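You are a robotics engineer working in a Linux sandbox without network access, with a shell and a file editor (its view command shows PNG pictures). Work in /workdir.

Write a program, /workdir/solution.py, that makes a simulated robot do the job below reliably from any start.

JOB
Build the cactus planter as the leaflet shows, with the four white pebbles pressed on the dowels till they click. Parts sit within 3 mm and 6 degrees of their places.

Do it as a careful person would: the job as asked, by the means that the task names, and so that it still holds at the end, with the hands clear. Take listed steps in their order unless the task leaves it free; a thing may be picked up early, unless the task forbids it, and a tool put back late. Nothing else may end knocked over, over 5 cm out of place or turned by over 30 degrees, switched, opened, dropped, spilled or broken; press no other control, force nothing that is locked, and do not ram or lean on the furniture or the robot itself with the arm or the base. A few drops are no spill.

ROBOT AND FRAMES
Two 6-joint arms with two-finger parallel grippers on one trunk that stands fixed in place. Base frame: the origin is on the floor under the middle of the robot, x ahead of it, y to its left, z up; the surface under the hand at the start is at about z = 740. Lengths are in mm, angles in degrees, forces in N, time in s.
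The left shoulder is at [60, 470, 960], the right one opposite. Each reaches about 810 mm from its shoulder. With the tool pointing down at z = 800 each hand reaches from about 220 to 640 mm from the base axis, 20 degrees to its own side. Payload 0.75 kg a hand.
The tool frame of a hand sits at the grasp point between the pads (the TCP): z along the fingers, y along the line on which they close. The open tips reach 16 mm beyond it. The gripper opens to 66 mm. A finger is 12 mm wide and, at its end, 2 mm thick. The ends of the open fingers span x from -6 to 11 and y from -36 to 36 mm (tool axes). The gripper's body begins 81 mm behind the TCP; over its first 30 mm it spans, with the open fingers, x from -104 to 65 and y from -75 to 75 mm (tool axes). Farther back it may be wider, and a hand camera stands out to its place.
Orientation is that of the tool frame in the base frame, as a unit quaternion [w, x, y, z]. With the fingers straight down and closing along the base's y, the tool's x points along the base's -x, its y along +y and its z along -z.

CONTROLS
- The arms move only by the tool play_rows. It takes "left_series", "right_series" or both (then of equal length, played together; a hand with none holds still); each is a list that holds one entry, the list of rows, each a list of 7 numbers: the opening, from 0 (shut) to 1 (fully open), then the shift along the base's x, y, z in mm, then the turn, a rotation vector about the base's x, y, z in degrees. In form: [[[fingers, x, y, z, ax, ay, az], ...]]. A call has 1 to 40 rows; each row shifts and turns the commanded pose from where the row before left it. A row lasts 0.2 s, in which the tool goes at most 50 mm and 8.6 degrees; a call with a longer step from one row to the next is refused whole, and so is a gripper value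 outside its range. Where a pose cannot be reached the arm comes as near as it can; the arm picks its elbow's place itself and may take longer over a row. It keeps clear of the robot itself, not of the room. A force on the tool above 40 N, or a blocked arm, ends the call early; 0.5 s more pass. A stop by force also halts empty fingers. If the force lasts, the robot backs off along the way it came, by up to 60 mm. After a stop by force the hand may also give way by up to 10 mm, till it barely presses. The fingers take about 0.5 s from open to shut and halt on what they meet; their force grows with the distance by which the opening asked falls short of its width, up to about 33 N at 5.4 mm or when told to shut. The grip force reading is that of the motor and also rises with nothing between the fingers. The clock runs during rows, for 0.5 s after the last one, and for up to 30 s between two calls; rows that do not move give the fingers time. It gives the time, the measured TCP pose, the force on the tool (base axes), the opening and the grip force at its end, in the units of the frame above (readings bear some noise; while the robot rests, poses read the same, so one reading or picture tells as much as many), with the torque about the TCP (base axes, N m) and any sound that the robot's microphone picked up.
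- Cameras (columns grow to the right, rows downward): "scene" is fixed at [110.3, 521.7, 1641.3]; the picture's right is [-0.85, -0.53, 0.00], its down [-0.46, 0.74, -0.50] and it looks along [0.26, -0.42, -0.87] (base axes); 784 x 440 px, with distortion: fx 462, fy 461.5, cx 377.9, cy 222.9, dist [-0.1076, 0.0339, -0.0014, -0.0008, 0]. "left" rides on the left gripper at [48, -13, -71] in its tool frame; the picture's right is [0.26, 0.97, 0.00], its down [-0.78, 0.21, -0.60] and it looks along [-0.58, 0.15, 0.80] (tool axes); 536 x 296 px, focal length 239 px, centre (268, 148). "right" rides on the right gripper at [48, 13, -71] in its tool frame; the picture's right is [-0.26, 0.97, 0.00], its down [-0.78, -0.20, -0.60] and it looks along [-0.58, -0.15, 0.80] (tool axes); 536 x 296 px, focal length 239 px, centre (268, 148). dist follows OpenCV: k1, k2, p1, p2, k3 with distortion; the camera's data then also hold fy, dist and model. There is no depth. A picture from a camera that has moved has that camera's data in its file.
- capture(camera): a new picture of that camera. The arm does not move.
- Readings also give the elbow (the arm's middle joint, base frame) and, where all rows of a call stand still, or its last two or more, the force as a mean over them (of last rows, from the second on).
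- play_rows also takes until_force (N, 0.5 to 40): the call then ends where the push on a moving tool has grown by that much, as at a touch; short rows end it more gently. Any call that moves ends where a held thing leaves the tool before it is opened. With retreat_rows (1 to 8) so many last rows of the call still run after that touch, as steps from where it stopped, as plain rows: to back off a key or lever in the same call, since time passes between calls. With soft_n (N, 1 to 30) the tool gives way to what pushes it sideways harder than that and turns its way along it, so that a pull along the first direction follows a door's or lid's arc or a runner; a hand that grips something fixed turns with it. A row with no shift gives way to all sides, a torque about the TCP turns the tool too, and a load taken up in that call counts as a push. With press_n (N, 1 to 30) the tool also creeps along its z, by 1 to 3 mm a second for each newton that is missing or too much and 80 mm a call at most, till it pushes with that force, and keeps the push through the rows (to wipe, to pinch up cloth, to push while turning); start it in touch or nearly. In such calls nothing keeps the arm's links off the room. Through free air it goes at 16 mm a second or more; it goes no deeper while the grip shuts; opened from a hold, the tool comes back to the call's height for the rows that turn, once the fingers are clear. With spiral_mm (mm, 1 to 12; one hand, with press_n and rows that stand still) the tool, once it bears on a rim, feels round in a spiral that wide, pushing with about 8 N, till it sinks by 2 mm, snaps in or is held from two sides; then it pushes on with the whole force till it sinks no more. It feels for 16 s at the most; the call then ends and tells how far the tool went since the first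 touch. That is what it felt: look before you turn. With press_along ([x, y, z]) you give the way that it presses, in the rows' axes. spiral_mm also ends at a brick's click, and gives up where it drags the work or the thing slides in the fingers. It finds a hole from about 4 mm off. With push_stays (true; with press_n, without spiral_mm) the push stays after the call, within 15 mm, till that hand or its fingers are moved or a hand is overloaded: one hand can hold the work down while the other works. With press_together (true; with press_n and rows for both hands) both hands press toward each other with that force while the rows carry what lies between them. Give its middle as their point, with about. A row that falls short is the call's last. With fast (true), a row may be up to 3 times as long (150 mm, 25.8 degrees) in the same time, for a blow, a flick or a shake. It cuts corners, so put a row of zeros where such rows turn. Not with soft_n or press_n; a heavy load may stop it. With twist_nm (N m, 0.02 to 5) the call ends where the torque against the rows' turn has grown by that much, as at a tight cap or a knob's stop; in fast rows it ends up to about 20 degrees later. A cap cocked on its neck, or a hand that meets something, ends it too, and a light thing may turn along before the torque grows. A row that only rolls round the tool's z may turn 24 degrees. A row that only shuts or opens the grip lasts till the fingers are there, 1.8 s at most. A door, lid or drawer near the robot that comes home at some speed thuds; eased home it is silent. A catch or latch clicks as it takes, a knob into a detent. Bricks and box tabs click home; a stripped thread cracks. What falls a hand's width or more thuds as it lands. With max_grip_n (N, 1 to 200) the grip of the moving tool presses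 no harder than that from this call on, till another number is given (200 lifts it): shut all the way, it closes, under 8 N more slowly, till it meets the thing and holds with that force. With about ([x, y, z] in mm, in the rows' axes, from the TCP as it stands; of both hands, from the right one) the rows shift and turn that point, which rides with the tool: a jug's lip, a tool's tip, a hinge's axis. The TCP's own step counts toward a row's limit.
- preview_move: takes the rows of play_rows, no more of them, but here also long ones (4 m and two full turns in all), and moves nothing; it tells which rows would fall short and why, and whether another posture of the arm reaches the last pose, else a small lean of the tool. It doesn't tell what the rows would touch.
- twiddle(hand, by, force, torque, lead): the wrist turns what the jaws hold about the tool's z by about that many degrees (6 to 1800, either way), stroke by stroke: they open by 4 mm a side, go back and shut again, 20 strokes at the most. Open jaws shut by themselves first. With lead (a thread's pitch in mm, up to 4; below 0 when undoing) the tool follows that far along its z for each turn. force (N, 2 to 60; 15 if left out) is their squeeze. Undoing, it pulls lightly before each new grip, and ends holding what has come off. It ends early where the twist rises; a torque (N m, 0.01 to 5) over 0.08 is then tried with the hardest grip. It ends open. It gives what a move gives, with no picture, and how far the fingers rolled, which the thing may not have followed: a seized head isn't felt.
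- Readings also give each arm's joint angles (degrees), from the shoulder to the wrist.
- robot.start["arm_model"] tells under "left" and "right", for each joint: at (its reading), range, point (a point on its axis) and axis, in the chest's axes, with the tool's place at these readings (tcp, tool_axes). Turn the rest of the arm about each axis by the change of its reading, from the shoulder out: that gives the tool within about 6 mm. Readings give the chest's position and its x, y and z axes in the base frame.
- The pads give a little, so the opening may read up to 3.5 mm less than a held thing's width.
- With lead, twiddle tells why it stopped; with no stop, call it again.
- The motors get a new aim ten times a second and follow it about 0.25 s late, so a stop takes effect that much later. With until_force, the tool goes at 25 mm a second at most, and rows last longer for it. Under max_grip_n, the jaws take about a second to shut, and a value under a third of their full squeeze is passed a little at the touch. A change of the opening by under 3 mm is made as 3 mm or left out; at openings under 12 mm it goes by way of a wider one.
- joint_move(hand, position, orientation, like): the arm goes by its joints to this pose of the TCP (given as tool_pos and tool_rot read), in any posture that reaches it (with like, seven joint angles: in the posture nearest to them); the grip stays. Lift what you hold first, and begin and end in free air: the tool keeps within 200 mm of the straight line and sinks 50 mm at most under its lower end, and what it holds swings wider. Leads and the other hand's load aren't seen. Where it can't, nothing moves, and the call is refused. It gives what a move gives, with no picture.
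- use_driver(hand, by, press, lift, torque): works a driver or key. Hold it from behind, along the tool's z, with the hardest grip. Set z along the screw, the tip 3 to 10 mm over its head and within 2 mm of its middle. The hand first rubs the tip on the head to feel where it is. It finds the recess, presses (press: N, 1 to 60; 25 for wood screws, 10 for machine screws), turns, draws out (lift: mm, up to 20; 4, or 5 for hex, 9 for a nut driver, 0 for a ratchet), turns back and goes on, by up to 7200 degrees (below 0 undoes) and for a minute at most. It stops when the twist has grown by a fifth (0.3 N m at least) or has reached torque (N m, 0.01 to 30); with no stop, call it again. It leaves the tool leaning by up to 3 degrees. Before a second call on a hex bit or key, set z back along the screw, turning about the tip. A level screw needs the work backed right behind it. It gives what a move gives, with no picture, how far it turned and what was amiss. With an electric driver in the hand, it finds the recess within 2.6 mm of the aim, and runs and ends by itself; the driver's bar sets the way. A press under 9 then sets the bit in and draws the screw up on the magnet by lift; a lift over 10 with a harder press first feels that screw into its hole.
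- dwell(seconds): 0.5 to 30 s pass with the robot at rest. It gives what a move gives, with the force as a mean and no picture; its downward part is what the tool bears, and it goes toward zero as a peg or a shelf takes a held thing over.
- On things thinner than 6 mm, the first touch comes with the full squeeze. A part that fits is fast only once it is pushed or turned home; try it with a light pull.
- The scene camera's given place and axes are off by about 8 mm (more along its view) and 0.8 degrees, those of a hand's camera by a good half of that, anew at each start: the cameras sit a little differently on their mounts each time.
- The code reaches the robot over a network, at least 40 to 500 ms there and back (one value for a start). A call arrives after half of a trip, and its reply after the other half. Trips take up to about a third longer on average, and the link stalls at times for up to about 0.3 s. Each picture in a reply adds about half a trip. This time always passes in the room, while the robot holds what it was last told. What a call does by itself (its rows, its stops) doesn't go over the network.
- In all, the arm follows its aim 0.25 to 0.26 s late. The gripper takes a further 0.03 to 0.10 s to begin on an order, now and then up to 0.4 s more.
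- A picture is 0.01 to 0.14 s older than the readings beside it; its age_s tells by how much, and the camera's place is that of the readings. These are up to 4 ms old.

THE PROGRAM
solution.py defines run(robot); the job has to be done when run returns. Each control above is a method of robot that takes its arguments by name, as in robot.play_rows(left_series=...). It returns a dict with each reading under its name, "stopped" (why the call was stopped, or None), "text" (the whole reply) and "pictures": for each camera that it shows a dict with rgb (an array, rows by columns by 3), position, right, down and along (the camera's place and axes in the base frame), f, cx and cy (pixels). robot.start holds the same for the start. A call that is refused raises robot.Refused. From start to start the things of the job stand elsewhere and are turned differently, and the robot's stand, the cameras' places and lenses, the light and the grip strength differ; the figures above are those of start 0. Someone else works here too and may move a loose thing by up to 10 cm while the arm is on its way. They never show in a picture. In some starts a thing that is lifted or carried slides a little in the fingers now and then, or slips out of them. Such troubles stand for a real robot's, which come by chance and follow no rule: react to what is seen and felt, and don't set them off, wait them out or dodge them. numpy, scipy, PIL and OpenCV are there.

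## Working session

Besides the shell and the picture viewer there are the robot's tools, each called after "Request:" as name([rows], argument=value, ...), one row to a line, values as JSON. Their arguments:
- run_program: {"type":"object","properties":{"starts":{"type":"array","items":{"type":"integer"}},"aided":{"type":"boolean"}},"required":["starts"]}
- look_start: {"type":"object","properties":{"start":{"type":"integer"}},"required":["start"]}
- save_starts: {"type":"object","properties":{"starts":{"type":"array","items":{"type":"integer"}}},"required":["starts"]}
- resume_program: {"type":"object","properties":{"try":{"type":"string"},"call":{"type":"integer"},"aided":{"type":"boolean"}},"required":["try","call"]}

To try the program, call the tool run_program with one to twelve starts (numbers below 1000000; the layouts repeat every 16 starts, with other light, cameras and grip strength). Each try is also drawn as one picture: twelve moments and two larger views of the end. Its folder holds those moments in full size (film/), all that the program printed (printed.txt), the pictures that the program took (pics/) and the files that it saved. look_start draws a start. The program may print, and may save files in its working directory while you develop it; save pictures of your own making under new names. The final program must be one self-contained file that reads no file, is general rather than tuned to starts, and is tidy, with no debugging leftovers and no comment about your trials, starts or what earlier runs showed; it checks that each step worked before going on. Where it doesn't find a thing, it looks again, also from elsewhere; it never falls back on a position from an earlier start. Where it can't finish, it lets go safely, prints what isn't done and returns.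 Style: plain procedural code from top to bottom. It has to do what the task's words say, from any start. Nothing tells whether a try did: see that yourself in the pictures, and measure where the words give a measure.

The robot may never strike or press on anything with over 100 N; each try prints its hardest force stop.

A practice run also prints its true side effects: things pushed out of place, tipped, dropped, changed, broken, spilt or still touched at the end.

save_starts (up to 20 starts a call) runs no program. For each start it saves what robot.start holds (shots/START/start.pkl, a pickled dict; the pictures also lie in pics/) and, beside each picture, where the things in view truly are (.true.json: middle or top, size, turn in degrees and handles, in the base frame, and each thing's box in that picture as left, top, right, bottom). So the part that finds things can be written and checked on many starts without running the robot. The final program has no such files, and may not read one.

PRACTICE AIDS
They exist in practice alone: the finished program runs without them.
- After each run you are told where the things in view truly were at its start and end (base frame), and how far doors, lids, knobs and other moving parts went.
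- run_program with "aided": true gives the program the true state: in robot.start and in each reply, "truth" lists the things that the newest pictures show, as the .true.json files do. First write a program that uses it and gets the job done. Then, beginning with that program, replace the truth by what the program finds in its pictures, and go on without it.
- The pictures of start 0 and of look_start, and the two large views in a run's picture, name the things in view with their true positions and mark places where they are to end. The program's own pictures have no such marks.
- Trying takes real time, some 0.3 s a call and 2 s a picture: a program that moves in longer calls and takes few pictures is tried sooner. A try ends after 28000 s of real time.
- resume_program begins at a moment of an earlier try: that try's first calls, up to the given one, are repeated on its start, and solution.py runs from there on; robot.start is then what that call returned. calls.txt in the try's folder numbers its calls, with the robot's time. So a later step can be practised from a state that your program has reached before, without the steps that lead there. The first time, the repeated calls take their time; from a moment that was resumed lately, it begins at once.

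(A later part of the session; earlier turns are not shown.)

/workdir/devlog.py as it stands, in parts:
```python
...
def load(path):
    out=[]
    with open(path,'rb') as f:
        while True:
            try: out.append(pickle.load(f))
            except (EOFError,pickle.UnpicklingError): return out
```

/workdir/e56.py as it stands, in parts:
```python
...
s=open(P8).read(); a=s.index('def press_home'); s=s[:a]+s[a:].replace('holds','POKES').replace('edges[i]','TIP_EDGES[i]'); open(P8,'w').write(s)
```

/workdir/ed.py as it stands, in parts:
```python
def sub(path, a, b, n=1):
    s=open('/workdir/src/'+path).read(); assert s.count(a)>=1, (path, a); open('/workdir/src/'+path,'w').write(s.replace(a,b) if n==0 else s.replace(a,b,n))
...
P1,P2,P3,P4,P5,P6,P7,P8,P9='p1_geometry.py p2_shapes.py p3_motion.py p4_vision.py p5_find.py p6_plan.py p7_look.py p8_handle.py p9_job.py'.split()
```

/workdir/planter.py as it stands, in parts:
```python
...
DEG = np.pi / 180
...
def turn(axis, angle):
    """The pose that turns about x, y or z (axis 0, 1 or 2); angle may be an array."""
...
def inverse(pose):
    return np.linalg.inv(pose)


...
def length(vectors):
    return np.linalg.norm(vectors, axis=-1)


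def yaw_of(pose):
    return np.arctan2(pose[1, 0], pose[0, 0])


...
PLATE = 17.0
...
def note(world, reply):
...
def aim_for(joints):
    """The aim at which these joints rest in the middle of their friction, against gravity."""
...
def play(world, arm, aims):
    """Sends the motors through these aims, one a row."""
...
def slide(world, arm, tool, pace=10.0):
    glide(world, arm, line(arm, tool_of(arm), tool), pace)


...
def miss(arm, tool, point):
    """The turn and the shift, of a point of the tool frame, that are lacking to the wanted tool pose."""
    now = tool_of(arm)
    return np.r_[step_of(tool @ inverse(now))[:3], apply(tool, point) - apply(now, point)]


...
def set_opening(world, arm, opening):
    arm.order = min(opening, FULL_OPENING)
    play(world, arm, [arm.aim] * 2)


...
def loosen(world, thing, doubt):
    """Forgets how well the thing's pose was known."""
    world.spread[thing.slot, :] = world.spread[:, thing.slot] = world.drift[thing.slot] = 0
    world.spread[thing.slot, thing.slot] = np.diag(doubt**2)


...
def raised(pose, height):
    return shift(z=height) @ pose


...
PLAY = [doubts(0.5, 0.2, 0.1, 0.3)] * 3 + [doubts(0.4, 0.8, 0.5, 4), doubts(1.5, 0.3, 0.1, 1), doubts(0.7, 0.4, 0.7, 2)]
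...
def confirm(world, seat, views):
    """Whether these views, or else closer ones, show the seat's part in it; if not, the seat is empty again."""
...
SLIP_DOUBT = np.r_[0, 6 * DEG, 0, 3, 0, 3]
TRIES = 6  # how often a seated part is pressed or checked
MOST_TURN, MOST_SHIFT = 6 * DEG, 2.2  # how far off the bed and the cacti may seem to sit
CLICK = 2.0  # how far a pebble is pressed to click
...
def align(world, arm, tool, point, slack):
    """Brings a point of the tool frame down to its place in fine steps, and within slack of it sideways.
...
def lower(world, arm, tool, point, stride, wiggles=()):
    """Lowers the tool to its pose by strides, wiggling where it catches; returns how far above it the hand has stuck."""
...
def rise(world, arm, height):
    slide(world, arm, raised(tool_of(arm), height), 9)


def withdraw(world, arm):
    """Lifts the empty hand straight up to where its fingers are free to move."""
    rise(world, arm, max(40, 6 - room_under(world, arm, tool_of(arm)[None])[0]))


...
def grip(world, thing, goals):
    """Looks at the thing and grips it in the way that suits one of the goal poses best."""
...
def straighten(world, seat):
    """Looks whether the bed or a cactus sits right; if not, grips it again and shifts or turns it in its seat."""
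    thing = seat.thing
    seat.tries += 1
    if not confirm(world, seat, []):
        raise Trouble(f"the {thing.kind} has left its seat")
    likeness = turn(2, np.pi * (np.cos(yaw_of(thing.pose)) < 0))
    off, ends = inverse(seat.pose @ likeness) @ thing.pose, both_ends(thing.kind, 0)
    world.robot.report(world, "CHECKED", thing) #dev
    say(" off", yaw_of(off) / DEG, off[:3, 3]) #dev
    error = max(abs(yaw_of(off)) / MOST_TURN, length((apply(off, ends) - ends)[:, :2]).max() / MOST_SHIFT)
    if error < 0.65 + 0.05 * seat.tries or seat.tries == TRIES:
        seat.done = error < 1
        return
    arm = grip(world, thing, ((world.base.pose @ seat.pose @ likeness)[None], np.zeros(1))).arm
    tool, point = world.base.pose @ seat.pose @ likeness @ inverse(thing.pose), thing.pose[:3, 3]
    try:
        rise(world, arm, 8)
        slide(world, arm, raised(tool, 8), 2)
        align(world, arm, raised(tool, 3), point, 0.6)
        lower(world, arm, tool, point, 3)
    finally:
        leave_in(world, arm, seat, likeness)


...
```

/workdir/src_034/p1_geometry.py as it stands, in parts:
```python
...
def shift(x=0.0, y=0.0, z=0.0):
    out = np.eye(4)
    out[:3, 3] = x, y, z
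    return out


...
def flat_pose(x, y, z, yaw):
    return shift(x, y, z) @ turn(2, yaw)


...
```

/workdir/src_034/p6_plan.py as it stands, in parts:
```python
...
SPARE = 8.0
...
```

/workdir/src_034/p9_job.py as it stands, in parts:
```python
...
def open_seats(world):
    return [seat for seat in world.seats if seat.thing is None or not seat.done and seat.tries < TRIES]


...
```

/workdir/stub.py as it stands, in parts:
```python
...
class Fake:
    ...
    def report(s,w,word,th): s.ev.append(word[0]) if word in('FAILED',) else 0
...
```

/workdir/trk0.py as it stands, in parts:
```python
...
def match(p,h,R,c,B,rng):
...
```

```bash
cd /workdir && cat > t67.py <<'E'
import re,glob,pickle,numpy as np,sys
np.set_printoptions(precision=2,suppress=True,linewidth=200)
num=lambda s:[float(x) for x in re.findall(r'-?\d+\.?\d*(?:e-?\d+)?',s)]
rows=[]
for r in sorted(glob.glob('runs/029_*')+glob.glob('runs/030_*')+glob.glob('runs/031_*')):
    try: L=open(r+'/dev.txt').read().split('\n')
    except: continue
    on=False; last=None
    for i,l in enumerate(L):
        if l.startswith('=== state'): st=l.split()[2]
        if l.startswith('take bed'): hand=l.split()[2]
        if l.startswith(' grip'): tilt=num(l)[2]
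        if re.match(r' > gripped \d+ bed',l) and on: gfit=num(L[i-1])[-8:-2]; last=None; tm=num(l.split('true-mine')[-1])[:2] if 'true-mine' in l else [0,0]
        if l.startswith('  lower') or l.startswith('  align'): last=num(l)[:6]
        if re.match(r' > CHECKED \d+ bed',l):
            o=num(L[i+1])
            if on and last and 'true-mine' in l:
                w=pickle.load(open(f'{r}/state_{st}.pkl','rb')); R=w.base.pose[:2,:2]
                ex=-R.T@np.array(last[3:5]); t=num(l.split('true-mine')[1])[:2]
                rows.append([*ex,*o[1:3],*t,hand=='left',tilt,*R@(np.array(o[1:3])-ex),last[5],*tm])
                print(r[-8:],hand,tilt,'expected',ex,'seen',np.array(o[1:3]),'rest(room)',R@(np.array(o[1:3])-ex),'z',last[5],'t-m',t)
            on=True
A=np.array(rows); print(len(A))
print('ex mean/std',A[:,:2].mean(0),A[:,:2].std(0)); print('seen',A[:,2:4].mean(0),A[:,2:4].std(0))
d=A[:,2:4]-A[:,:2]; print('rest',d.mean(0),d.std(0)); 
for h in (0,1): m=A[:,6]==h; print('hand',h,m.sum(),'rest room',A[m,8:10].mean(0),A[m,8:10].std(0))
print('corr',np.corrcoef(A[:,0],A[:,2])[0,1],np.corrcoef(A[:,1],A[:,3])[0,1]); print('t-m',A[:,4:6].mean(0),A[:,4:6].std(0))
E
python t67.py
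```

```text
start106 left 14.0 expected [ 0.25 -0.16] seen [1.59 0.08] rest(room) [ 1.08 -0.83] z -0.22 t-m [-0.2, -0.0]
start107 right 0.0 expected [0.21 1.53] seen [2.26 1.23] rest(room) [ 1.24 -1.65] z -0.95 t-m [-0.1, -0.6]
start107 right 0.0 expected [0.04 0.23] seen [0.44 0.85] rest(room) [0.72 0.16] z -0.25 t-m [-0.4, -0.8]
start108 right 0.0 expected [-0.2  -0.69] seen [-0.18 -1.65] rest(room) [-0.59 -0.76] z 2.12 t-m [-0.1, -1.2]
start109 left 7.0 expected [-0.65  0.07] seen [-1.83  1.71] rest(room) [1.92 0.61] z 3.09 t-m [0.3, -0.1]
start109 left -7.0 expected [0.13 0.12] seen [-0.54  1.02] rest(room) [1.07 0.36] z -0.1 t-m [0.5, -1.0]
start110 left 21.0 expected [-0.42 -0.  ] seen [0.65 0.26] rest(room) [ 1.   -0.46] z 2.53 t-m [-0.6, -0.3]
start111 right -21.0 expected [0.27 0.18] seen [0.26 0.66] rest(room) [0.   0.48] z 2.03 t-m [-0.3, -0.7]
start112 left 14.0 expected [1.44 1.15] seen [1.1  1.45] rest(room) [0.32 0.32] z -2.13 t-m [-0.2, 0.6]
start117 left 14.0 expected [0.08 0.52] seen [-0.92  1.35] rest(room) [0.  1.3] z 2.3 t-m [-0.6, -0.1]
_start97 right 7.0 expected [-0.14 -0.46] seen [0.53 0.47] rest(room) [1.03 0.5 ] z -0.82 t-m [-0.5, -0.5]
start130 left 14.0 expected [-1.51  0.39] seen [1.02 0.79] rest(room) [ 2.02 -1.57] z -0.76 t-m [-3.2, -0.1]
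start131 left 7.0 expected [ 0.18 -0.85] seen [ 1.17 -1.62] rest(room) [-1.25  0.09] z -0.32 t-m [-0.1, -0.3]
start131 left 7.0 expected [-0.21  0.05] seen [-0.13  0.33] rest(room) [ 0.09 -0.27] z 0.07 t-m [0.7, 0.5]
start132 left 7.0 expected [ 0.12 -0.63] seen [-0.11 -0.25] rest(room) [ 0.44 -0.07] z 2.97 t-m [0.1, 0.3]
start133 left 14.0 expected [-0.1   0.74] seen [0.57 1.63] rest(room) [1.1  0.18] z 2.85 t-m [0.9, -0.2]
start133 left 14.0 expected [-0.32 -0.33] seen [0.41 1.06] rest(room) [1.49 0.5 ] z -0.36 t-m [-0.4, 0.3]
start134 left -21.0 expected [-0.06  0.52] seen [-1.05  1.09] rest(room) [ 1.11 -0.24] z 0.14 t-m [0.4, 0.2]
start134 right -21.0 expected [1.05 1.03] seen [1.69 1.54] rest(room) [-0.45 -0.68] z -0.54 t-m [0.8, -0.3]
start134 left -21.0 expected [-0.68  0.06] seen [-0.14  1.6 ] rest(room) [-0.05 -1.63] z 0.6 t-m [-0.8, -1.3]
start135 left -21.0 expected [-0.35 -0.02] seen [-0.02 -0.5 ] rest(room) [ 0.25 -0.53] z 2.17 t-m [0.2, -0.5]
start136 right 14.0 expected [0.4  0.39] seen [2.42 2.23] rest(room) [ 2.69 -0.5 ] z -0.62 t-m [0.2, -0.4]
start136 right 14.0 expected [0.06 0.41] seen [2.36 2.32] rest(room) [ 2.91 -0.68] z -0.04 t-m [0.2, -0.5]
start136 right 14.0 expected [-0.37  0.88] seen [1.31 1.93] rest(room) [ 1.85 -0.71] z -0.22 t-m [-0.9, 0.3]
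start137 right 7.0 expected [-0.18 -0.21] seen [1.37 0.88] rest(room) [ 1.45 -1.22] z -0.28 t-m [0.1, 0.8]
start137 right -7.0 expected [-0.06 -0.26] seen [-0.71  0.92] rest(room) [0.98 0.93] z 0.59 t-m [-0.0, 0.3]
start139 right 0.0 expected [-0.42  1.15] seen [0.79 1.67] rest(room) [ 1.14 -0.66] z 0.02 t-m [-0.4, 0.5]
start139 right 0.0 expected [ 0.02 -0.11] seen [0.07 0.63] rest(room) [0.63 0.4 ] z 0.07 t-m [-0.3, 0.8]
start143 left 14.0 expected [0.11 0.9 ] seen [-1.29  0.9 ] rest(room) [0.36 1.35] z -0.9 t-m [1.0, 0.1]
start143 right 7.0 expected [1.3  0.36] seen [ 1.55 -0.19] rest(room) [-0.6 -0.1] z -0.46 t-m [0.9, -1.2]
start144 left 21.0 expected [ 0.53 -0.53] seen [-0.05 -0.52] rest(room) [0.16 0.56] z 0.02 t-m [0.3, -0.4]
start146 left 21.0 expected [-0.08 -0.2 ] seen [0.84 0.03] rest(room) [ 0.82 -0.48] z -0.55 t-m [-0.1, 0.7]
start147 left 0.0 expected [-0.2   0.61] seen [0.6 0.9] rest(room) [-0.47 -0.71] z -0.65 t-m [0.6, 0.7]
start149 left 14.0 expected [0.34 0.06] seen [1.44 0.82] rest(room) [ 1.32 -0.24] z 0.37 t-m [0.7, -0.1]
start149 left 14.0 expected [ 0.26 -0.22] seen [0.94 0.04] rest(room) [ 0.66 -0.3 ] z -0.68 t-m [0.5, -0.0]
start152 left 21.0 expected [0.13 0.78] seen [-0.76  1.58] rest(room) [-0.26  1.17] z 2.02 t-m [0.2, -0.8]
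start152 left 21.0 expected [ 1.1  -0.04] seen [0.86 0.52] rest(room) [0.13 0.6 ] z -1.34 t-m [0.5, -0.8]
start155 right 0.0 expected [ 0.19 -0.45] seen [ 0.75 -1.52] rest(room) [-0.32 -1.16] z -0.19 t-m [-0.1, -0.6]
start155 right 0.0 expected [0.35 0.88] seen [-0.63  0.38] rest(room) [-1.06  0.31] z -0.54 t-m [-0.8, -0.3]
start156 right 0.0 expected [ 0.49 -0.63] seen [ 0.09 -0.48] rest(room) [-0.22  0.37] z 0.18 t-m [0.5, -0.3]
40
ex mean/std [0.08 0.18] [0.53 0.57]
seen [0.47 0.65] [0.99 0.96]
rest [0.39 0.47] [0.99 0.7 ]
hand 0 17 rest room [ 0.67 -0.29] [1.13 0.71]
hand 1 23 rest room [ 0.58 -0.01] [0.76 0.77]
corr 0.26553713082030844 0.6877431450642272
t-m [-0.01 -0.18] [0.71 0.56]
```

```bash
cd /workdir && for r in 031_start149 031_start155 030_start136 031_start144; do echo $r; grep -B14 -m1 -E "> CHECKED [0-9]+ bed" runs/$r/dev.txt | grep "=== state"; done; cat build.sh; cat v/res.json; grep -n "def seat" -A4 src/p6_plan.py
cat > tail_bed.py <<'E'


def run(robot, run=run):
    import sys, pickle, os, time, traceback; sys.path.insert(0, '/workdir'); import devlog, json
    np.set_printoptions(precision=2, suppress=True, linewidth=200)
    robot = devlog.Log(robot, globals())
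    ws = [pickle.load(open('/workdir/runs/' + p, 'rb')) for p in json.load(open('/workdir/v/bed.json'))]
    world = min(ws, key=lambda w: length(w.base.pose[:2, 3] * 0) + abs(w.time - robot.start['time'])); world.robot = robot
    if 'left_tool_rot' in robot.start: note(world, robot.start)
    seat = [s for s in world.seats if s.kind == 'bed'][0]; thing = seat.thing
    def direct(arm, likeness):
        thing.holder, thing.pose = world.base, seat.pose.copy(); loosen(world, thing, PLAY[4]); arm.held = None
        set_opening(world, arm, arm.opening + 2 * SPARE + 2); arm.lead = np.zeros(6); withdraw(world, arm)
    variant = None
    try:
        for k in range(16):
            confirm(world, seat, [])
            likeness = turn(2, np.pi * (np.cos(yaw_of(thing.pose)) < 0))
            off = inverse(seat.pose @ likeness) @ thing.pose
            T = {t['name']: t for t in robot.last.get('truth', [])}
            robot.report(world, "CHECKED", thing)
            print(k, variant, 'off room', (world.base.pose @ seat.pose @ likeness)[:2, :2] @ off[:2, 3], 'yaw %.2f' % (yaw_of(off) / DEG), [(T[n]['centre'][:2], T[n]['yaw']) for n in sorted(T) if 'cactus' in n and 'board' not in n or 'bed' in n or 'base' in n])
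            if k == 15: break
            variant = 'BCA'[k % 3]
            arm = grip(world, thing, ((world.base.pose @ seat.pose @ likeness)[None], np.zeros(1))).arm
            tool, point = world.base.pose @ seat.pose @ likeness @ inverse(thing.pose), thing.pose[:3, 3]
            for n in range(4):
                rise(world, arm, 8)
                slide(world, arm, raised(tool, 8), 2)
                align(world, arm, raised(tool, 3), point, 0.4)
                if variant != 'B': lower(world, arm, tool, point, 3)
                if length(miss(arm, tool, point)[3:5]) < 0.6: break
            m = miss(arm, tool, point)[3:]
            if variant == 'A':
                thing.holder, thing.pose = world.base, seat.pose.copy(); loosen(world, thing, PLAY[4])
                arm.held, arm.lead = None, np.zeros(6)
                play(world, arm, [0.55 * arm.aim + 0.45 * aim_for(arm.joints)] * 2); m1 = miss(arm, tool, point)[3:]
                set_opening(world, arm, arm.opening + 2 * SPARE + 2); m2 = miss(arm, tool, point)[3:]; withdraw(world, arm)
            else:
                thing.holder, thing.pose = world.base, seat.pose.copy(); loosen(world, thing, PLAY[4]); arm.held = None
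                set_opening(world, arm, arm.opening + 2 * SPARE + 2); m1 = m2 = miss(arm, tool, point)[3:]; arm.lead = np.zeros(6); withdraw(world, arm)
            print('   ', variant, arm.hand, 'n', n, 'at', -m, 'eased', -m1, 'open', -m2)
    except Exception:
        print(traceback.format_exc()[-500:])
E
```

```text
031_start149
=== state 1103 t 2033.8
=== state 1109 t 2045.8
031_start155
=== state 993 t 1616.2
=== state 999 t 1627.1
030_start136
=== state 1356 t 2547.6
=== state 1362 t 2559.2
031_start144
=== state 758 t 1333.3
=== state 765 t 1353.8
#!/bin/bash
# build.sh -> planter.py ; build.sh final -> solution.py without #dev lines ; build.sh TAIL.py -> solution.py = planter.py + tail
cd /workdir
cat src/p[0-9]*.py > planter.py
if [ "$1" = final ]; then grep -v '#dev$' planter.py > solution.py
elif [ -n "$1" ]; then cat planter.py "$1" > solution.py; fi
{"state":"027_start83/state_756.pkl","set":{"PATIENCE":2200}}
196:def seat(stage, kind, x, y, z, yaw=0.0):
197-    """thing is the part that sits here; it is done once it has clicked or been seen to sit right."""
198-    return SimpleNamespace(stage=stage, kind=kind, pose=flat_pose(x, y, z + PLATE / 2, yaw), thing=None, done=False, tries=0)
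199-
200-
--
214:def seats_due(world):
215-    """The empty seats of the leaflet's first unfinished step."""
216-    empty = [seat for seat in world.seats if seat.thing is None]
217-    return [seat for seat in empty if seat.stage == empty[0].stage]
218-
```

```bash
cd /workdir && echo '["031_start144/state_765.pkl","030_start136/state_1362.pkl","031_start155/state_999.pkl","031_start149/state_1109.pkl"]' > v/bed.json && ./build.sh tail_bed.py && python -c "import ast;ast.parse(open('solution.py').read())"
```

```text
(no output)
```

Request:
resume_program(try="031_start144", call=765, aided=true)

```text
start 144: the program ran to its end; ended at 2122 s after 459 calls; force stops 0; side effects: none; picture: runs/035_start144/film.png
truly, at the start (base frame, mm): planter base middle [510.0, 32.0, 774.0], turned 54.0 degrees; long slat middle [346.0, 194.0, 754.0], turned -1.0 degrees; long slat middle [393.0, 260.0, 754.0], turned 11.0 degrees; long slat middle [374.0, 362.0, 754.0], turned 11.0 degrees; long slat middle [364.0, 413.0, 754.0], turned 11.0 degrees; short slat middle [269.0, -35.0, 746.0], turned 116.0 degrees; short slat middle [529.0, 291.0, 751.0], turned 125.0 degrees; gravel bed middle [407.0, -225.0, 774.0], turned -90.0 degrees; round pebble cactus middle [481.0, -391.0, 765.0], turned -102.0 degrees; tall pebble cactus middle [304.0, -15.0, 752.0], turned 93.0 degrees; flat pebble cactus middle [255.0, -254.0, 771.0], turned -4.0 degrees; pebble finial middle [343.0, 95.0, 750.0], turned -80.0 degrees; pebble finial middle [541.0, -375.0, 750.0], turned -136.0 degrees; pebble finial middle [318.0, -321.0, 758.0], turned -172.0 degrees; slat board middle [383.0, 311.0, 744.0], turned -79.0 degrees; cactus board middle [410.0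, -225.0, 753.0], turned -90.0 degrees
truly, at the end (base frame, mm): planter base middle [430.0, 12.0, 774.0], turned 75.0 degrees; long slat middle [467.0, 2.0, 764.0], turned 75.0 degrees; long slat middle [392.0, 22.0, 764.0], turned 75.0 degrees; long slat middle [392.0, 22.0, 790.0], turned 75.0 degrees; long slat middle [467.0, 2.0, 790.0], turned 76.0 degrees; short slat middle [451.0, 93.0, 777.0], turned 165.0 degrees; gravel bed middle [429.0, 13.0, 784.0], turned -105.0 degrees; round pebble cactus middle [441.0, 57.0, 819.0], turned -106.0 degrees; tall pebble cactus middle [429.0, 14.0, 829.0], turned 82.0 degrees; flat pebble cactus middle [417.0, -32.0, 825.0], turned -106.0 degrees; pebble finial middle [487.0, 83.0, 807.0], turned -33.0 degrees; pebble finial middle [414.0, 102.0, 807.0], turned 148.0 degrees; pebble finial middle [446.0, -77.0, 807.0], turned 169.0 degrees; cactus board middle [410.0, -225.0, 753.0], turned -90.0 degrees; slat board middle [383.0, 311.0, 744.0], turned -79.0 degrees; leaflet middle [754.0, 53.0, 873.0], turned -99.0 degrees
.0], -107.0), ([430.0, 13.0], 82.0)]
    A left n 1 at [ 0.3  -0.35  0.09] eased [-0.27  0.15  0.08] open [ 0.51 -0.66  1.39]
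6 A off room [0.04 0.71] yaw 0.21 [([417.0, -32.0], -106.0), ([430.0, 13.0], -105.0), ([430.0, 12.0], 75.0), ([442.0, 58.0], -107.0), ([429.0, 14.0], 82.0)]
    B left n 0 at [ 0.56 -0.21  1.07] eased [ 0.6  -0.88  1.23] open [ 0.6  -0.88  1.23]
7 B off room [0.19 0.62] yaw -0.05 [([417.0, -33.0], -106.0), ([430.0, 12.0], -105.0), ([430.0, 12.0], 75.0), ([441.0, 57.0], -107.0), ([429.0, 13.0], 82.0)]
    C left n 0 at [0.39 0.05 0.68] eased [ 0.57 -0.73  0.77] open [ 0.57 -0.73  0.77]
8 C off room [0.68 0.37] yaw 0.20 [([418.0, -32.0], -105.0), ([430.0, 13.0], -105.0), ([430.0, 12.0], 75.0), ([443.0, 58.0], -106.0), ([430.0, 14.0], 82.0)]
    A left n 0 at [ 0.11 -0.4  -0.03] eased [ 0.13 -0.12  0.08] open [-0.09 -1.65  0.55]
9 A off room [ 0.11 -0.46] yaw 0.07 [([417.0, -33.0], -106.0), ([429.0, 12.0], -105.0), ([430.0, 12.0], 75.0), ([442.0, 57.0], -106.0), ([429.0, 13.0], 82.0)]
    B left n 1 at [-0.36  0.08  1.19] eased [ 0.25 -0.49  1.12] open [ 0.25 -0.49  1.12]
10 B off room [-0.02  0.58] yaw -0.06 [([417.0, -32.0], -106.0), ([429.0, 13.0], -105.0), ([430.0, 12.0], 75.0), ([442.0, 58.0], -106.0), ([429.0, 14.0], 82.0)]
    C left n 0 at [0.35 0.21 0.77] eased [0.25 0.21 0.67] open [0.25 0.21 0.67]
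11 C off room [ 0.   -0.07] yaw 0.07 [([417.0, -32.0], -106.0), ([429.0, 12.0], -105.0), ([430.0, 12.0], 75.0), ([441.0, 57.0], -106.0), ([429.0, 13.0], 82.0)]
    A left n 0 at [ 0.51 -0.31  0.55] eased [-0.67  0.46  0.3 ] open [0.19 0.06 0.52]
12 A off room [0.19 0.85] yaw -0.05 [([418.0, -31.0], -106.0), ([429.0, 13.0], -105.0), ([430.0, 12.0], 75.0), ([442.0, 58.0], -106.0), ([429.0, 14.0], 82.0)]
    B left n 0 at [ 0.39 -0.32  2.69] eased [ 0.38 -0.32  2.59] open [ 0.38 -0.32  2.59]
13 B off room [0.46 0.01] yaw 0.15 [([418.0, -33.0], -106.0), ([430.0, 12.0], -105.0), ([430.0, 12.0], 75.0), ([442.0, 57.0], -106.0), ([430.0, 13.0], 82.0)]
    C left n 2 at [-0.05  0.08  0.75] eased [ 0.21 -1.3   1.55] open [ 0.21 -1.3   1.55]
14 C off room [0.68 0.41] yaw -0.10 [([419.0, -32.0], -106.0), ([430.0, 13.0], -105.0), ([430.0, 12.0], 75.0), ([443.0, 58.0], -107.0), ([430.0, 14.0], 82.0)]
    A left n 3 at [ 0.78 -0.6   0.83] eased [-0.55  0.14  0.57] open [ 0.73 -0.94  0.91]
15 A off room [-0.35  0.62] yaw 0.10 [([417.0, -32.0], -106.0), ([429.0, 13.0], -105.0), ([430.0, 12.0], 75.0), ([441.0, 57.0], -106.0), ([429.0, 14.0], 82.0)]
```

```bash
cd /workdir && cp solution_034.py solution.py && cut -c1-150 runs/035_start144/printed.txt | sed 's/\[(\[.*//' ; grep -o "82.0\|7[0-9].0)\]\|8[0-9].0)\]" runs/035_start144/printed.txt | tr '\n' ' '; head -3 runs/035_start144/printed.txt; grep -E "> CHECKED [0-9]+ tall" -A1 runs/031_start144/dev.txt
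```

```text
0 None off room [1.79 0.6 ] yaw 0.28 
    B left n 0 at [0.29 0.19 2.48] eased [ 0.03 -0.67  2.76] open [ 0.03 -0.67  2.76]
1 B off room [0.58 0.27] yaw 0.22 
    C left n 2 at [-0.19  0.42  0.06] eased [ 1.16 -1.22 -0.08] open [ 1.16 -1.22 -0.08]
2 C off room [0.41 0.9 ] yaw -0.03 
    A left n 0 at [-0.44  0.34  0.07] eased [-0.44  0.23  0.07] open [-0.34  0.23  0.07]
3 A off room [-0.27  0.86] yaw 0.09 
    B left n 0 at [0.25 0.29 2.78] eased [ 0.14 -0.01  2.68] open [ 0.14 -0.01  2.68]
4 B off room [0.53 0.79] yaw 0.10 
    C left n 0 at [0.1  0.38 0.13] eased [-0.42 -0.1   0.69] open [-0.42 -0.1   0.69]
5 C off room [0.25 0.38] yaw 0.23 
    A left n 1 at [ 0.3  -0.35  0.09] eased [-0.27  0.15  0.08] open [ 0.51 -0.66  1.39]
6 A off room [0.04 0.71] yaw 0.21 
    B left n 0 at [ 0.56 -0.21  1.07] eased [ 0.6  -0.88  1.23] open [ 0.6  -0.88  1.23]
7 B off room [0.19 0.62] yaw -0.05 
    C left n 0 at [0.39 0.05 0.68] eased [ 0.57 -0.73  0.77] open [ 0.57 -0.73  0.77]
8 C off room [0.68 0.37] yaw 0.20 
    A left n 0 at [ 0.11 -0.4  -0.03] eased [ 0.13 -0.12  0.08] open [-0.09 -1.65  0.55]
9 A off room [ 0.11 -0.46] yaw 0.07 
    B left n 1 at [-0.36  0.08  1.19] eased [ 0.25 -0.49  1.12] open [ 0.25 -0.49  1.12]
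10 B off room [-0.02  0.58] yaw -0.06 
    C left n 0 at [0.35 0.21 0.77] eased [0.25 0.21 0.67] open [0.25 0.21 0.67]
11 C off room [ 0.   -0.07] yaw 0.07 
    A left n 0 at [ 0.51 -0.31  0.55] eased [-0.67  0.46  0.3 ] open [0.19 0.06 0.52]
12 A off room [0.19 0.85] yaw -0.05 
    B left n 0 at [ 0.39 -0.32  2.69] eased [ 0.38 -0.32  2.59] open [ 0.38 -0.32  2.59]
13 B off room [0.46 0.01] yaw 0.15 
    C left n 2 at [-0.05  0.08  0.75] eased [ 0.21 -1.3   1.55] open [ 0.21 -1.3   1.55]
14 C off room [0.68 0.41] yaw -0.10 
    A left n 3 at [ 0.78 -0.6   0.83] eased [-0.55  0.14  0.57] open [ 0.73 -0.94  0.91]
15 A off room [-0.35  0.62] yaw 0.10 
82.0)] 82.0)] 82.0)] 82.0)] 82.0)] 82.0)] 82.0)] 82.0)] 82.0)] 82.0)] 82.0)] 82.0)] 82.0)] 82.0)] 82.0)] 82.0)] 0 None off room [1.79 0.6 ] yaw 0.28 [([420.0, -32.0], -105.0), ([431.0, 13.0], -104.0), ([430.0, 12.0], 75.0), ([444.0, 58.0], -106.0), ([432.0, 14.0], 82.0)]
    B left n 0 at [0.29 0.19 2.48] eased [ 0.03 -0.67  2.76] open [ 0.03 -0.67  2.76]
1 B off room [0.58 0.27] yaw 0.22 [([419.0, -33.0], -105.0), ([430.0, 12.0], -104.0), ([430.0, 12.0], 75.0), ([442.0, 58.0], -106.0), ([431.0, 13.0], 82.0)]
 > CHECKED 758 tall cactus true-mine [ 0.1 -0.5 -0.2] z 829.0 tilt 0 /0 dyaw 6 
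 off 1.33 [ 0.66 -0.56  0.86]
```

```bash
cd /workdir && cat > e61.py <<'E'
from ed import *
sub(P8,'''TRIES = 6  # how often a seated part is pressed or checked
''','''TRIES = [0, 0, 0, 6, 12, 6]  # how often a seated part of each stage is pressed or checked
''')
sub(P8,'''    """Looks whether the bed or a cactus sits right; if not, grips it again and shifts or turns it in its seat."""
''','''    """Looks whether the bed or a cactus sits right; if not, grips it again and shifts or turns it in its seat.

    The more tries are left, the stricter it is; the bed carries the cacti, so it has the most."""
''')
sub(P8,'''    if error < 0.65 + 0.05 * seat.tries or seat.tries == TRIES:
        seat.done = error < 1
        return
    arm = grip(world, thing, ((world.base.pose @ seat.pose @ likeness)[None], np.zeros(1))).arm
    tool, point = world.base.pose @ seat.pose @ likeness @ inverse(thing.pose), thing.pose[:3, 3]
    try:
        rise(world, arm, 8)
        slide(world, arm, raised(tool, 8), 2)
        align(world, arm, raised(tool, 3), point, 0.6)
        lower(world, arm, tool, point, 3)
    finally:
''','''    tries_left = TRIES[seat.stage] - seat.tries
    if error < 0.95 - 0.05 * tries_left or not tries_left:
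        seat.done = error < 1
        return
    if seat.kind == "bed" and seat.tries > 1:
        seat.allowance = np.clip(seat.allowance - 0.5 * (thing.pose - seat.pose)[:2, 3], -1.5, 1.5)
    arm = grip(world, thing, ((world.base.pose @ seat.pose @ likeness)[None], np.zeros(1))).arm
    tool, point = world.base.pose @ shift(*seat.allowance) @ seat.pose @ likeness @ inverse(thing.pose), thing.pose[:3, 3]
    try:
        for _ in range(3 if seat.kind == "bed" else 1):
            rise(world, arm, 8)
            slide(world, arm, raised(tool, 8), 2)
            align(world, arm, raised(tool, 3), point, 0.5)
            lower(world, arm, tool, point, 3)
            if length(miss(arm, tool, point)[3:5]) < 0.6:
                break
    finally:
''')
sub(P6,'''    """thing is the part that sits here; it is done once it has clicked or been seen to sit right."""
    return SimpleNamespace(stage=stage, kind=kind, pose=flat_pose(x, y, z + PLATE / 2, yaw), thing=None, done=False, tries=0)
''','''    """thing is the part that sits here; it is done once it has clicked or been seen to sit right.

    allowance is how far beside the seat the hand aims, to make up for where the part has come to rest before."""
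    return SimpleNamespace(stage=stage, kind=kind, pose=flat_pose(x, y, z + PLATE / 2, yaw), thing=None, done=False, tries=0,
                           allowance=np.zeros(2))
''')
sub('src/p9_job.py','seat.tries < TRIES]','seat.tries < TRIES[seat.stage]]')
E
python e61.py && grep -n "TRIES" src/*.py && grep -n "def shift" -A4 src/p1_geometry.py && ./build.sh && cat stub.py | tail -40
```

```text
Traceback (most recent call last):
  File "/workdir/e61.py", line 47, in <module>
    sub('src/p9_job.py','seat.tries < TRIES]','seat.tries < TRIES[seat.stage]]')
    ~~~^^^^^^^^^^^^^^^^^^^^^^^^^^^^^^^^^^^^^^^^^^^^^^^^^^^^^^^^^^^^^^^^^^^^^^^^^
  File "/workdir/ed.py", line 2, in sub
    s=open('/workdir/src/'+path).read(); assert s.count(a)>=1, (path, a); open('/workdir/src/'+path,'w').write(s.replace(a,b) if n==0 else s.replace(a,b,n))
      ~~~~^^^^^^^^^^^^^^^^^^^^^^
FileNotFoundError: [Errno 2] No such file or directory: '/workdir/src/src/p9_job.py'
```

```bash
cd /workdir && python -c "
from ed import *
sub('p9_job.py','seat.tries < TRIES]','seat.tries < TRIES[seat.stage]]')" && grep -n "TRIES" src/*.py && grep -n "def shift" -A4 src/p1_geometry.py && ./build.sh && cat stub.py | tail -32
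```

```text
src/p8_handle.py:6:TRIES = [0, 0, 0, 6, 12, 6]  # how often a seated part of each stage is pressed or checked
src/p8_handle.py:389:    tries_left = TRIES[seat.stage] - seat.tries
src/p9_job.py:91:    return [seat for seat in world.seats if seat.thing is None or not seat.done and seat.tries < TRIES[seat.stage]]
46:def shift(x=0.0, y=0.0, z=0.0):
47-    out = np.eye(4)
48-    out[:3, 3] = x, y, z
49-    return out
50-
    P.survey=lambda w:setattr(w,'surveys',w.surveys+1)
    def confirm(w,s,v):
        if not v: P.look_around(w,pose_of(s.thing)[:3,3])
        return True
    P.confirm=confirm
    def study_(w,th):
        P.look_around(w,th.pose[:3,3],th.pose[:3,2] if th.kind=='pebble' else UP); l=lean_of(th.pose)/DEG; p=th.pose
        if th.kind=='pebble':
            z=p[:3,2]; R=np.eye(4) if l<45 else turn(0,np.pi) if l>135 else turn(2,np.arctan2(z[1],z[0]))@turn(1,np.pi/2)
            th.pose=set_down(w,th.kind,shift(*p[:3,3])@R)
        elif th.kind.endswith('slat') and abs(p[2,2])<.95 and getattr(th,'put',0): th.pose=set_down(w,th.kind,flat_pose(*p[:3,3],yaw_of(p)))
        return th
    P.study=study_
    def bw(*a,**k):
        way=best_way(*a,**k); F.width=getattr(way,'width',0); return way
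    P.best_way=bw
    def pd(w,a,g): a.held.put=1; return put_down(w,a,g)
    P.put_down=pd
    def push_(*a): F.click=True; push(*a)
    P.push=push_
    def ph(*a): F.width=0; press_home(*a)
    P.press_home=ph
    def st(w,s):
        if not s.tries and s.kind in('bed','tall cactus'): s.thing.pose=s.thing.pose@shift(2.5)
        straighten(w,s)
    P.straighten=st
    t0=time.process_time(); out=[]; P.print=lambda s:out.append(s) if not s.startswith('Look') else 0
    try: P.run(F)
    except Exception: out.append(traceback.format_exc()[-600:])
    print(n%16,' '.join(log)[:260],''.join(F.ev),'| wrist %.0f t %.0f cpu %.0f'%(F.gap,F.t,time.process_time()-t0),out[:2],flush=True)
if __name__=='__main__':
    for n in sys.argv[1:]: run_one(32+int(n))
```

```bash
cd /workdir && sed -i "s/        if not s.tries and s.kind in('bed','tall cactus'): s.thing.pose=s.thing.pose@shift(2.5)/        if s.tries<(3 if s.kind=='bed' else 1) and s.kind in('bed','tall cactus'): s.thing.pose=s.thing.pose@shift(2.5)\n        if s.kind=='bed': print('bed try',s.tries,s.allowance)/" stub.py && (timeout 100 python stub.py 0 > v/o0.txt 2>&1 & timeout 100 python stub.py 13 > v/o1.txt 2>&1; wait); cat v/o0.txt v/o1.txt; ./build.sh final && python -c "import solution" && diff solution.py solution_034.py
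```

```text
bed try 0 [0. 0.]
bed try 1 [0. 0.]
bed try 2 [-1.25  0.  ]
bed try 3 [-1.5  0. ]
0 baL2  loL1 loL0 shR3 shL2 loL1 loL0 peR2 peL0 peR0 peR0 beR1 > taR2 taR1 flR1 roR2 taR0 beL1 beL1 beL1  | wrist 204 t 1547 cpu 47 ['The planter is built.']
bed try 0 [0. 0.]
bed try 1 [0. 0.]
bed try 2 [-1.25  0.  ]
bed try 3 [-1.5  0. ]
13 > peL0 baR0  loL2 loL1 shL1 shL1 loL3 loL1 peR5 peR3 peR0 peL0 beR0 flR2 roR1 taR1 taR0 beL0 beL0 beL0  | wrist 208 t 1584 cpu 46 ['The planter is built.']
1357,1361c1357,1358
<     """thing is the part that sits here; it is done once it has clicked or been seen to sit right.
< 
<     allowance is how far beside the seat the hand aims, to make up for where the part has come to rest before."""
<     return SimpleNamespace(stage=stage, kind=kind, pose=flat_pose(x, y, z + PLATE / 2, yaw), thing=None, done=False, tries=0,
<                            allowance=np.zeros(2))
---
>     """thing is the part that sits here; it is done once it has clicked or been seen to sit right."""
>     return SimpleNamespace(stage=stage, kind=kind, pose=flat_pose(x, y, z + PLATE / 2, yaw), thing=None, done=False, tries=0)
1848c1845
< TRIES = [0, 0, 0, 6, 12, 6]  # how often a seated part of each stage is pressed or checked
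---
> TRIES = 6  # how often a seated part is pressed or checked
2204,2206c2201
<     """Looks whether the bed or a cactus sits right; if not, grips it again and shifts or turns it in its seat.
< 
<     The more tries are left, the stricter it is; the bed carries the cacti, so it has the most."""
---
>     """Looks whether the bed or a cactus sits right; if not, grips it again and shifts or turns it in its seat."""
2214,2215c2209
<     tries_left = TRIES[seat.stage] - seat.tries
<     if error < 0.95 - 0.05 * tries_left or not tries_left:
---
>     if error < 0.65 + 0.05 * seat.tries or seat.tries == TRIES:
2218,2219d2211
<     if seat.kind == "bed" and seat.tries > 1:
<         seat.allowance = np.clip(seat.allowance - 0.5 * (thing.pose - seat.pose)[:2, 3], -1.5, 1.5)
2221c2213
<     tool, point = world.base.pose @ shift(*seat.allowance) @ seat.pose @ likeness @ inverse(thing.pose), thing.pose[:3, 3]
---
>     tool, point = world.base.pose @ seat.pose @ likeness @ inverse(thing.pose), thing.pose[:3, 3]
2223,2229c2215,2218
<         for _ in range(3 if seat.kind == "bed" else 1):
<             rise(world, arm, 8)
<             slide(world, arm, raised(tool, 8), 2)
<             align(world, arm, raised(tool, 3), point, 0.5)
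<             lower(world, arm, tool, point, 3)
<             if length(miss(arm, tool, point)[3:5]) < 0.6:
<                 break
---
>         rise(world, arm, 8)
>         slide(world, arm, raised(tool, 8), 2)
>         align(world, arm, raised(tool, 3), point, 0.6)
>         lower(world, arm, tool, point, 3)
2357c2346
<     return [seat for seat in world.seats if seat.thing is None or not seat.done and seat.tries < TRIES[seat.stage]]
---
>     return [seat for seat in world.seats if seat.thing is None or not seat.done and seat.tries < TRIES]
```

```bash
cd /workdir && cp solution.py solution_036.py && cp -r src src_036
```

```text
(no output)
```

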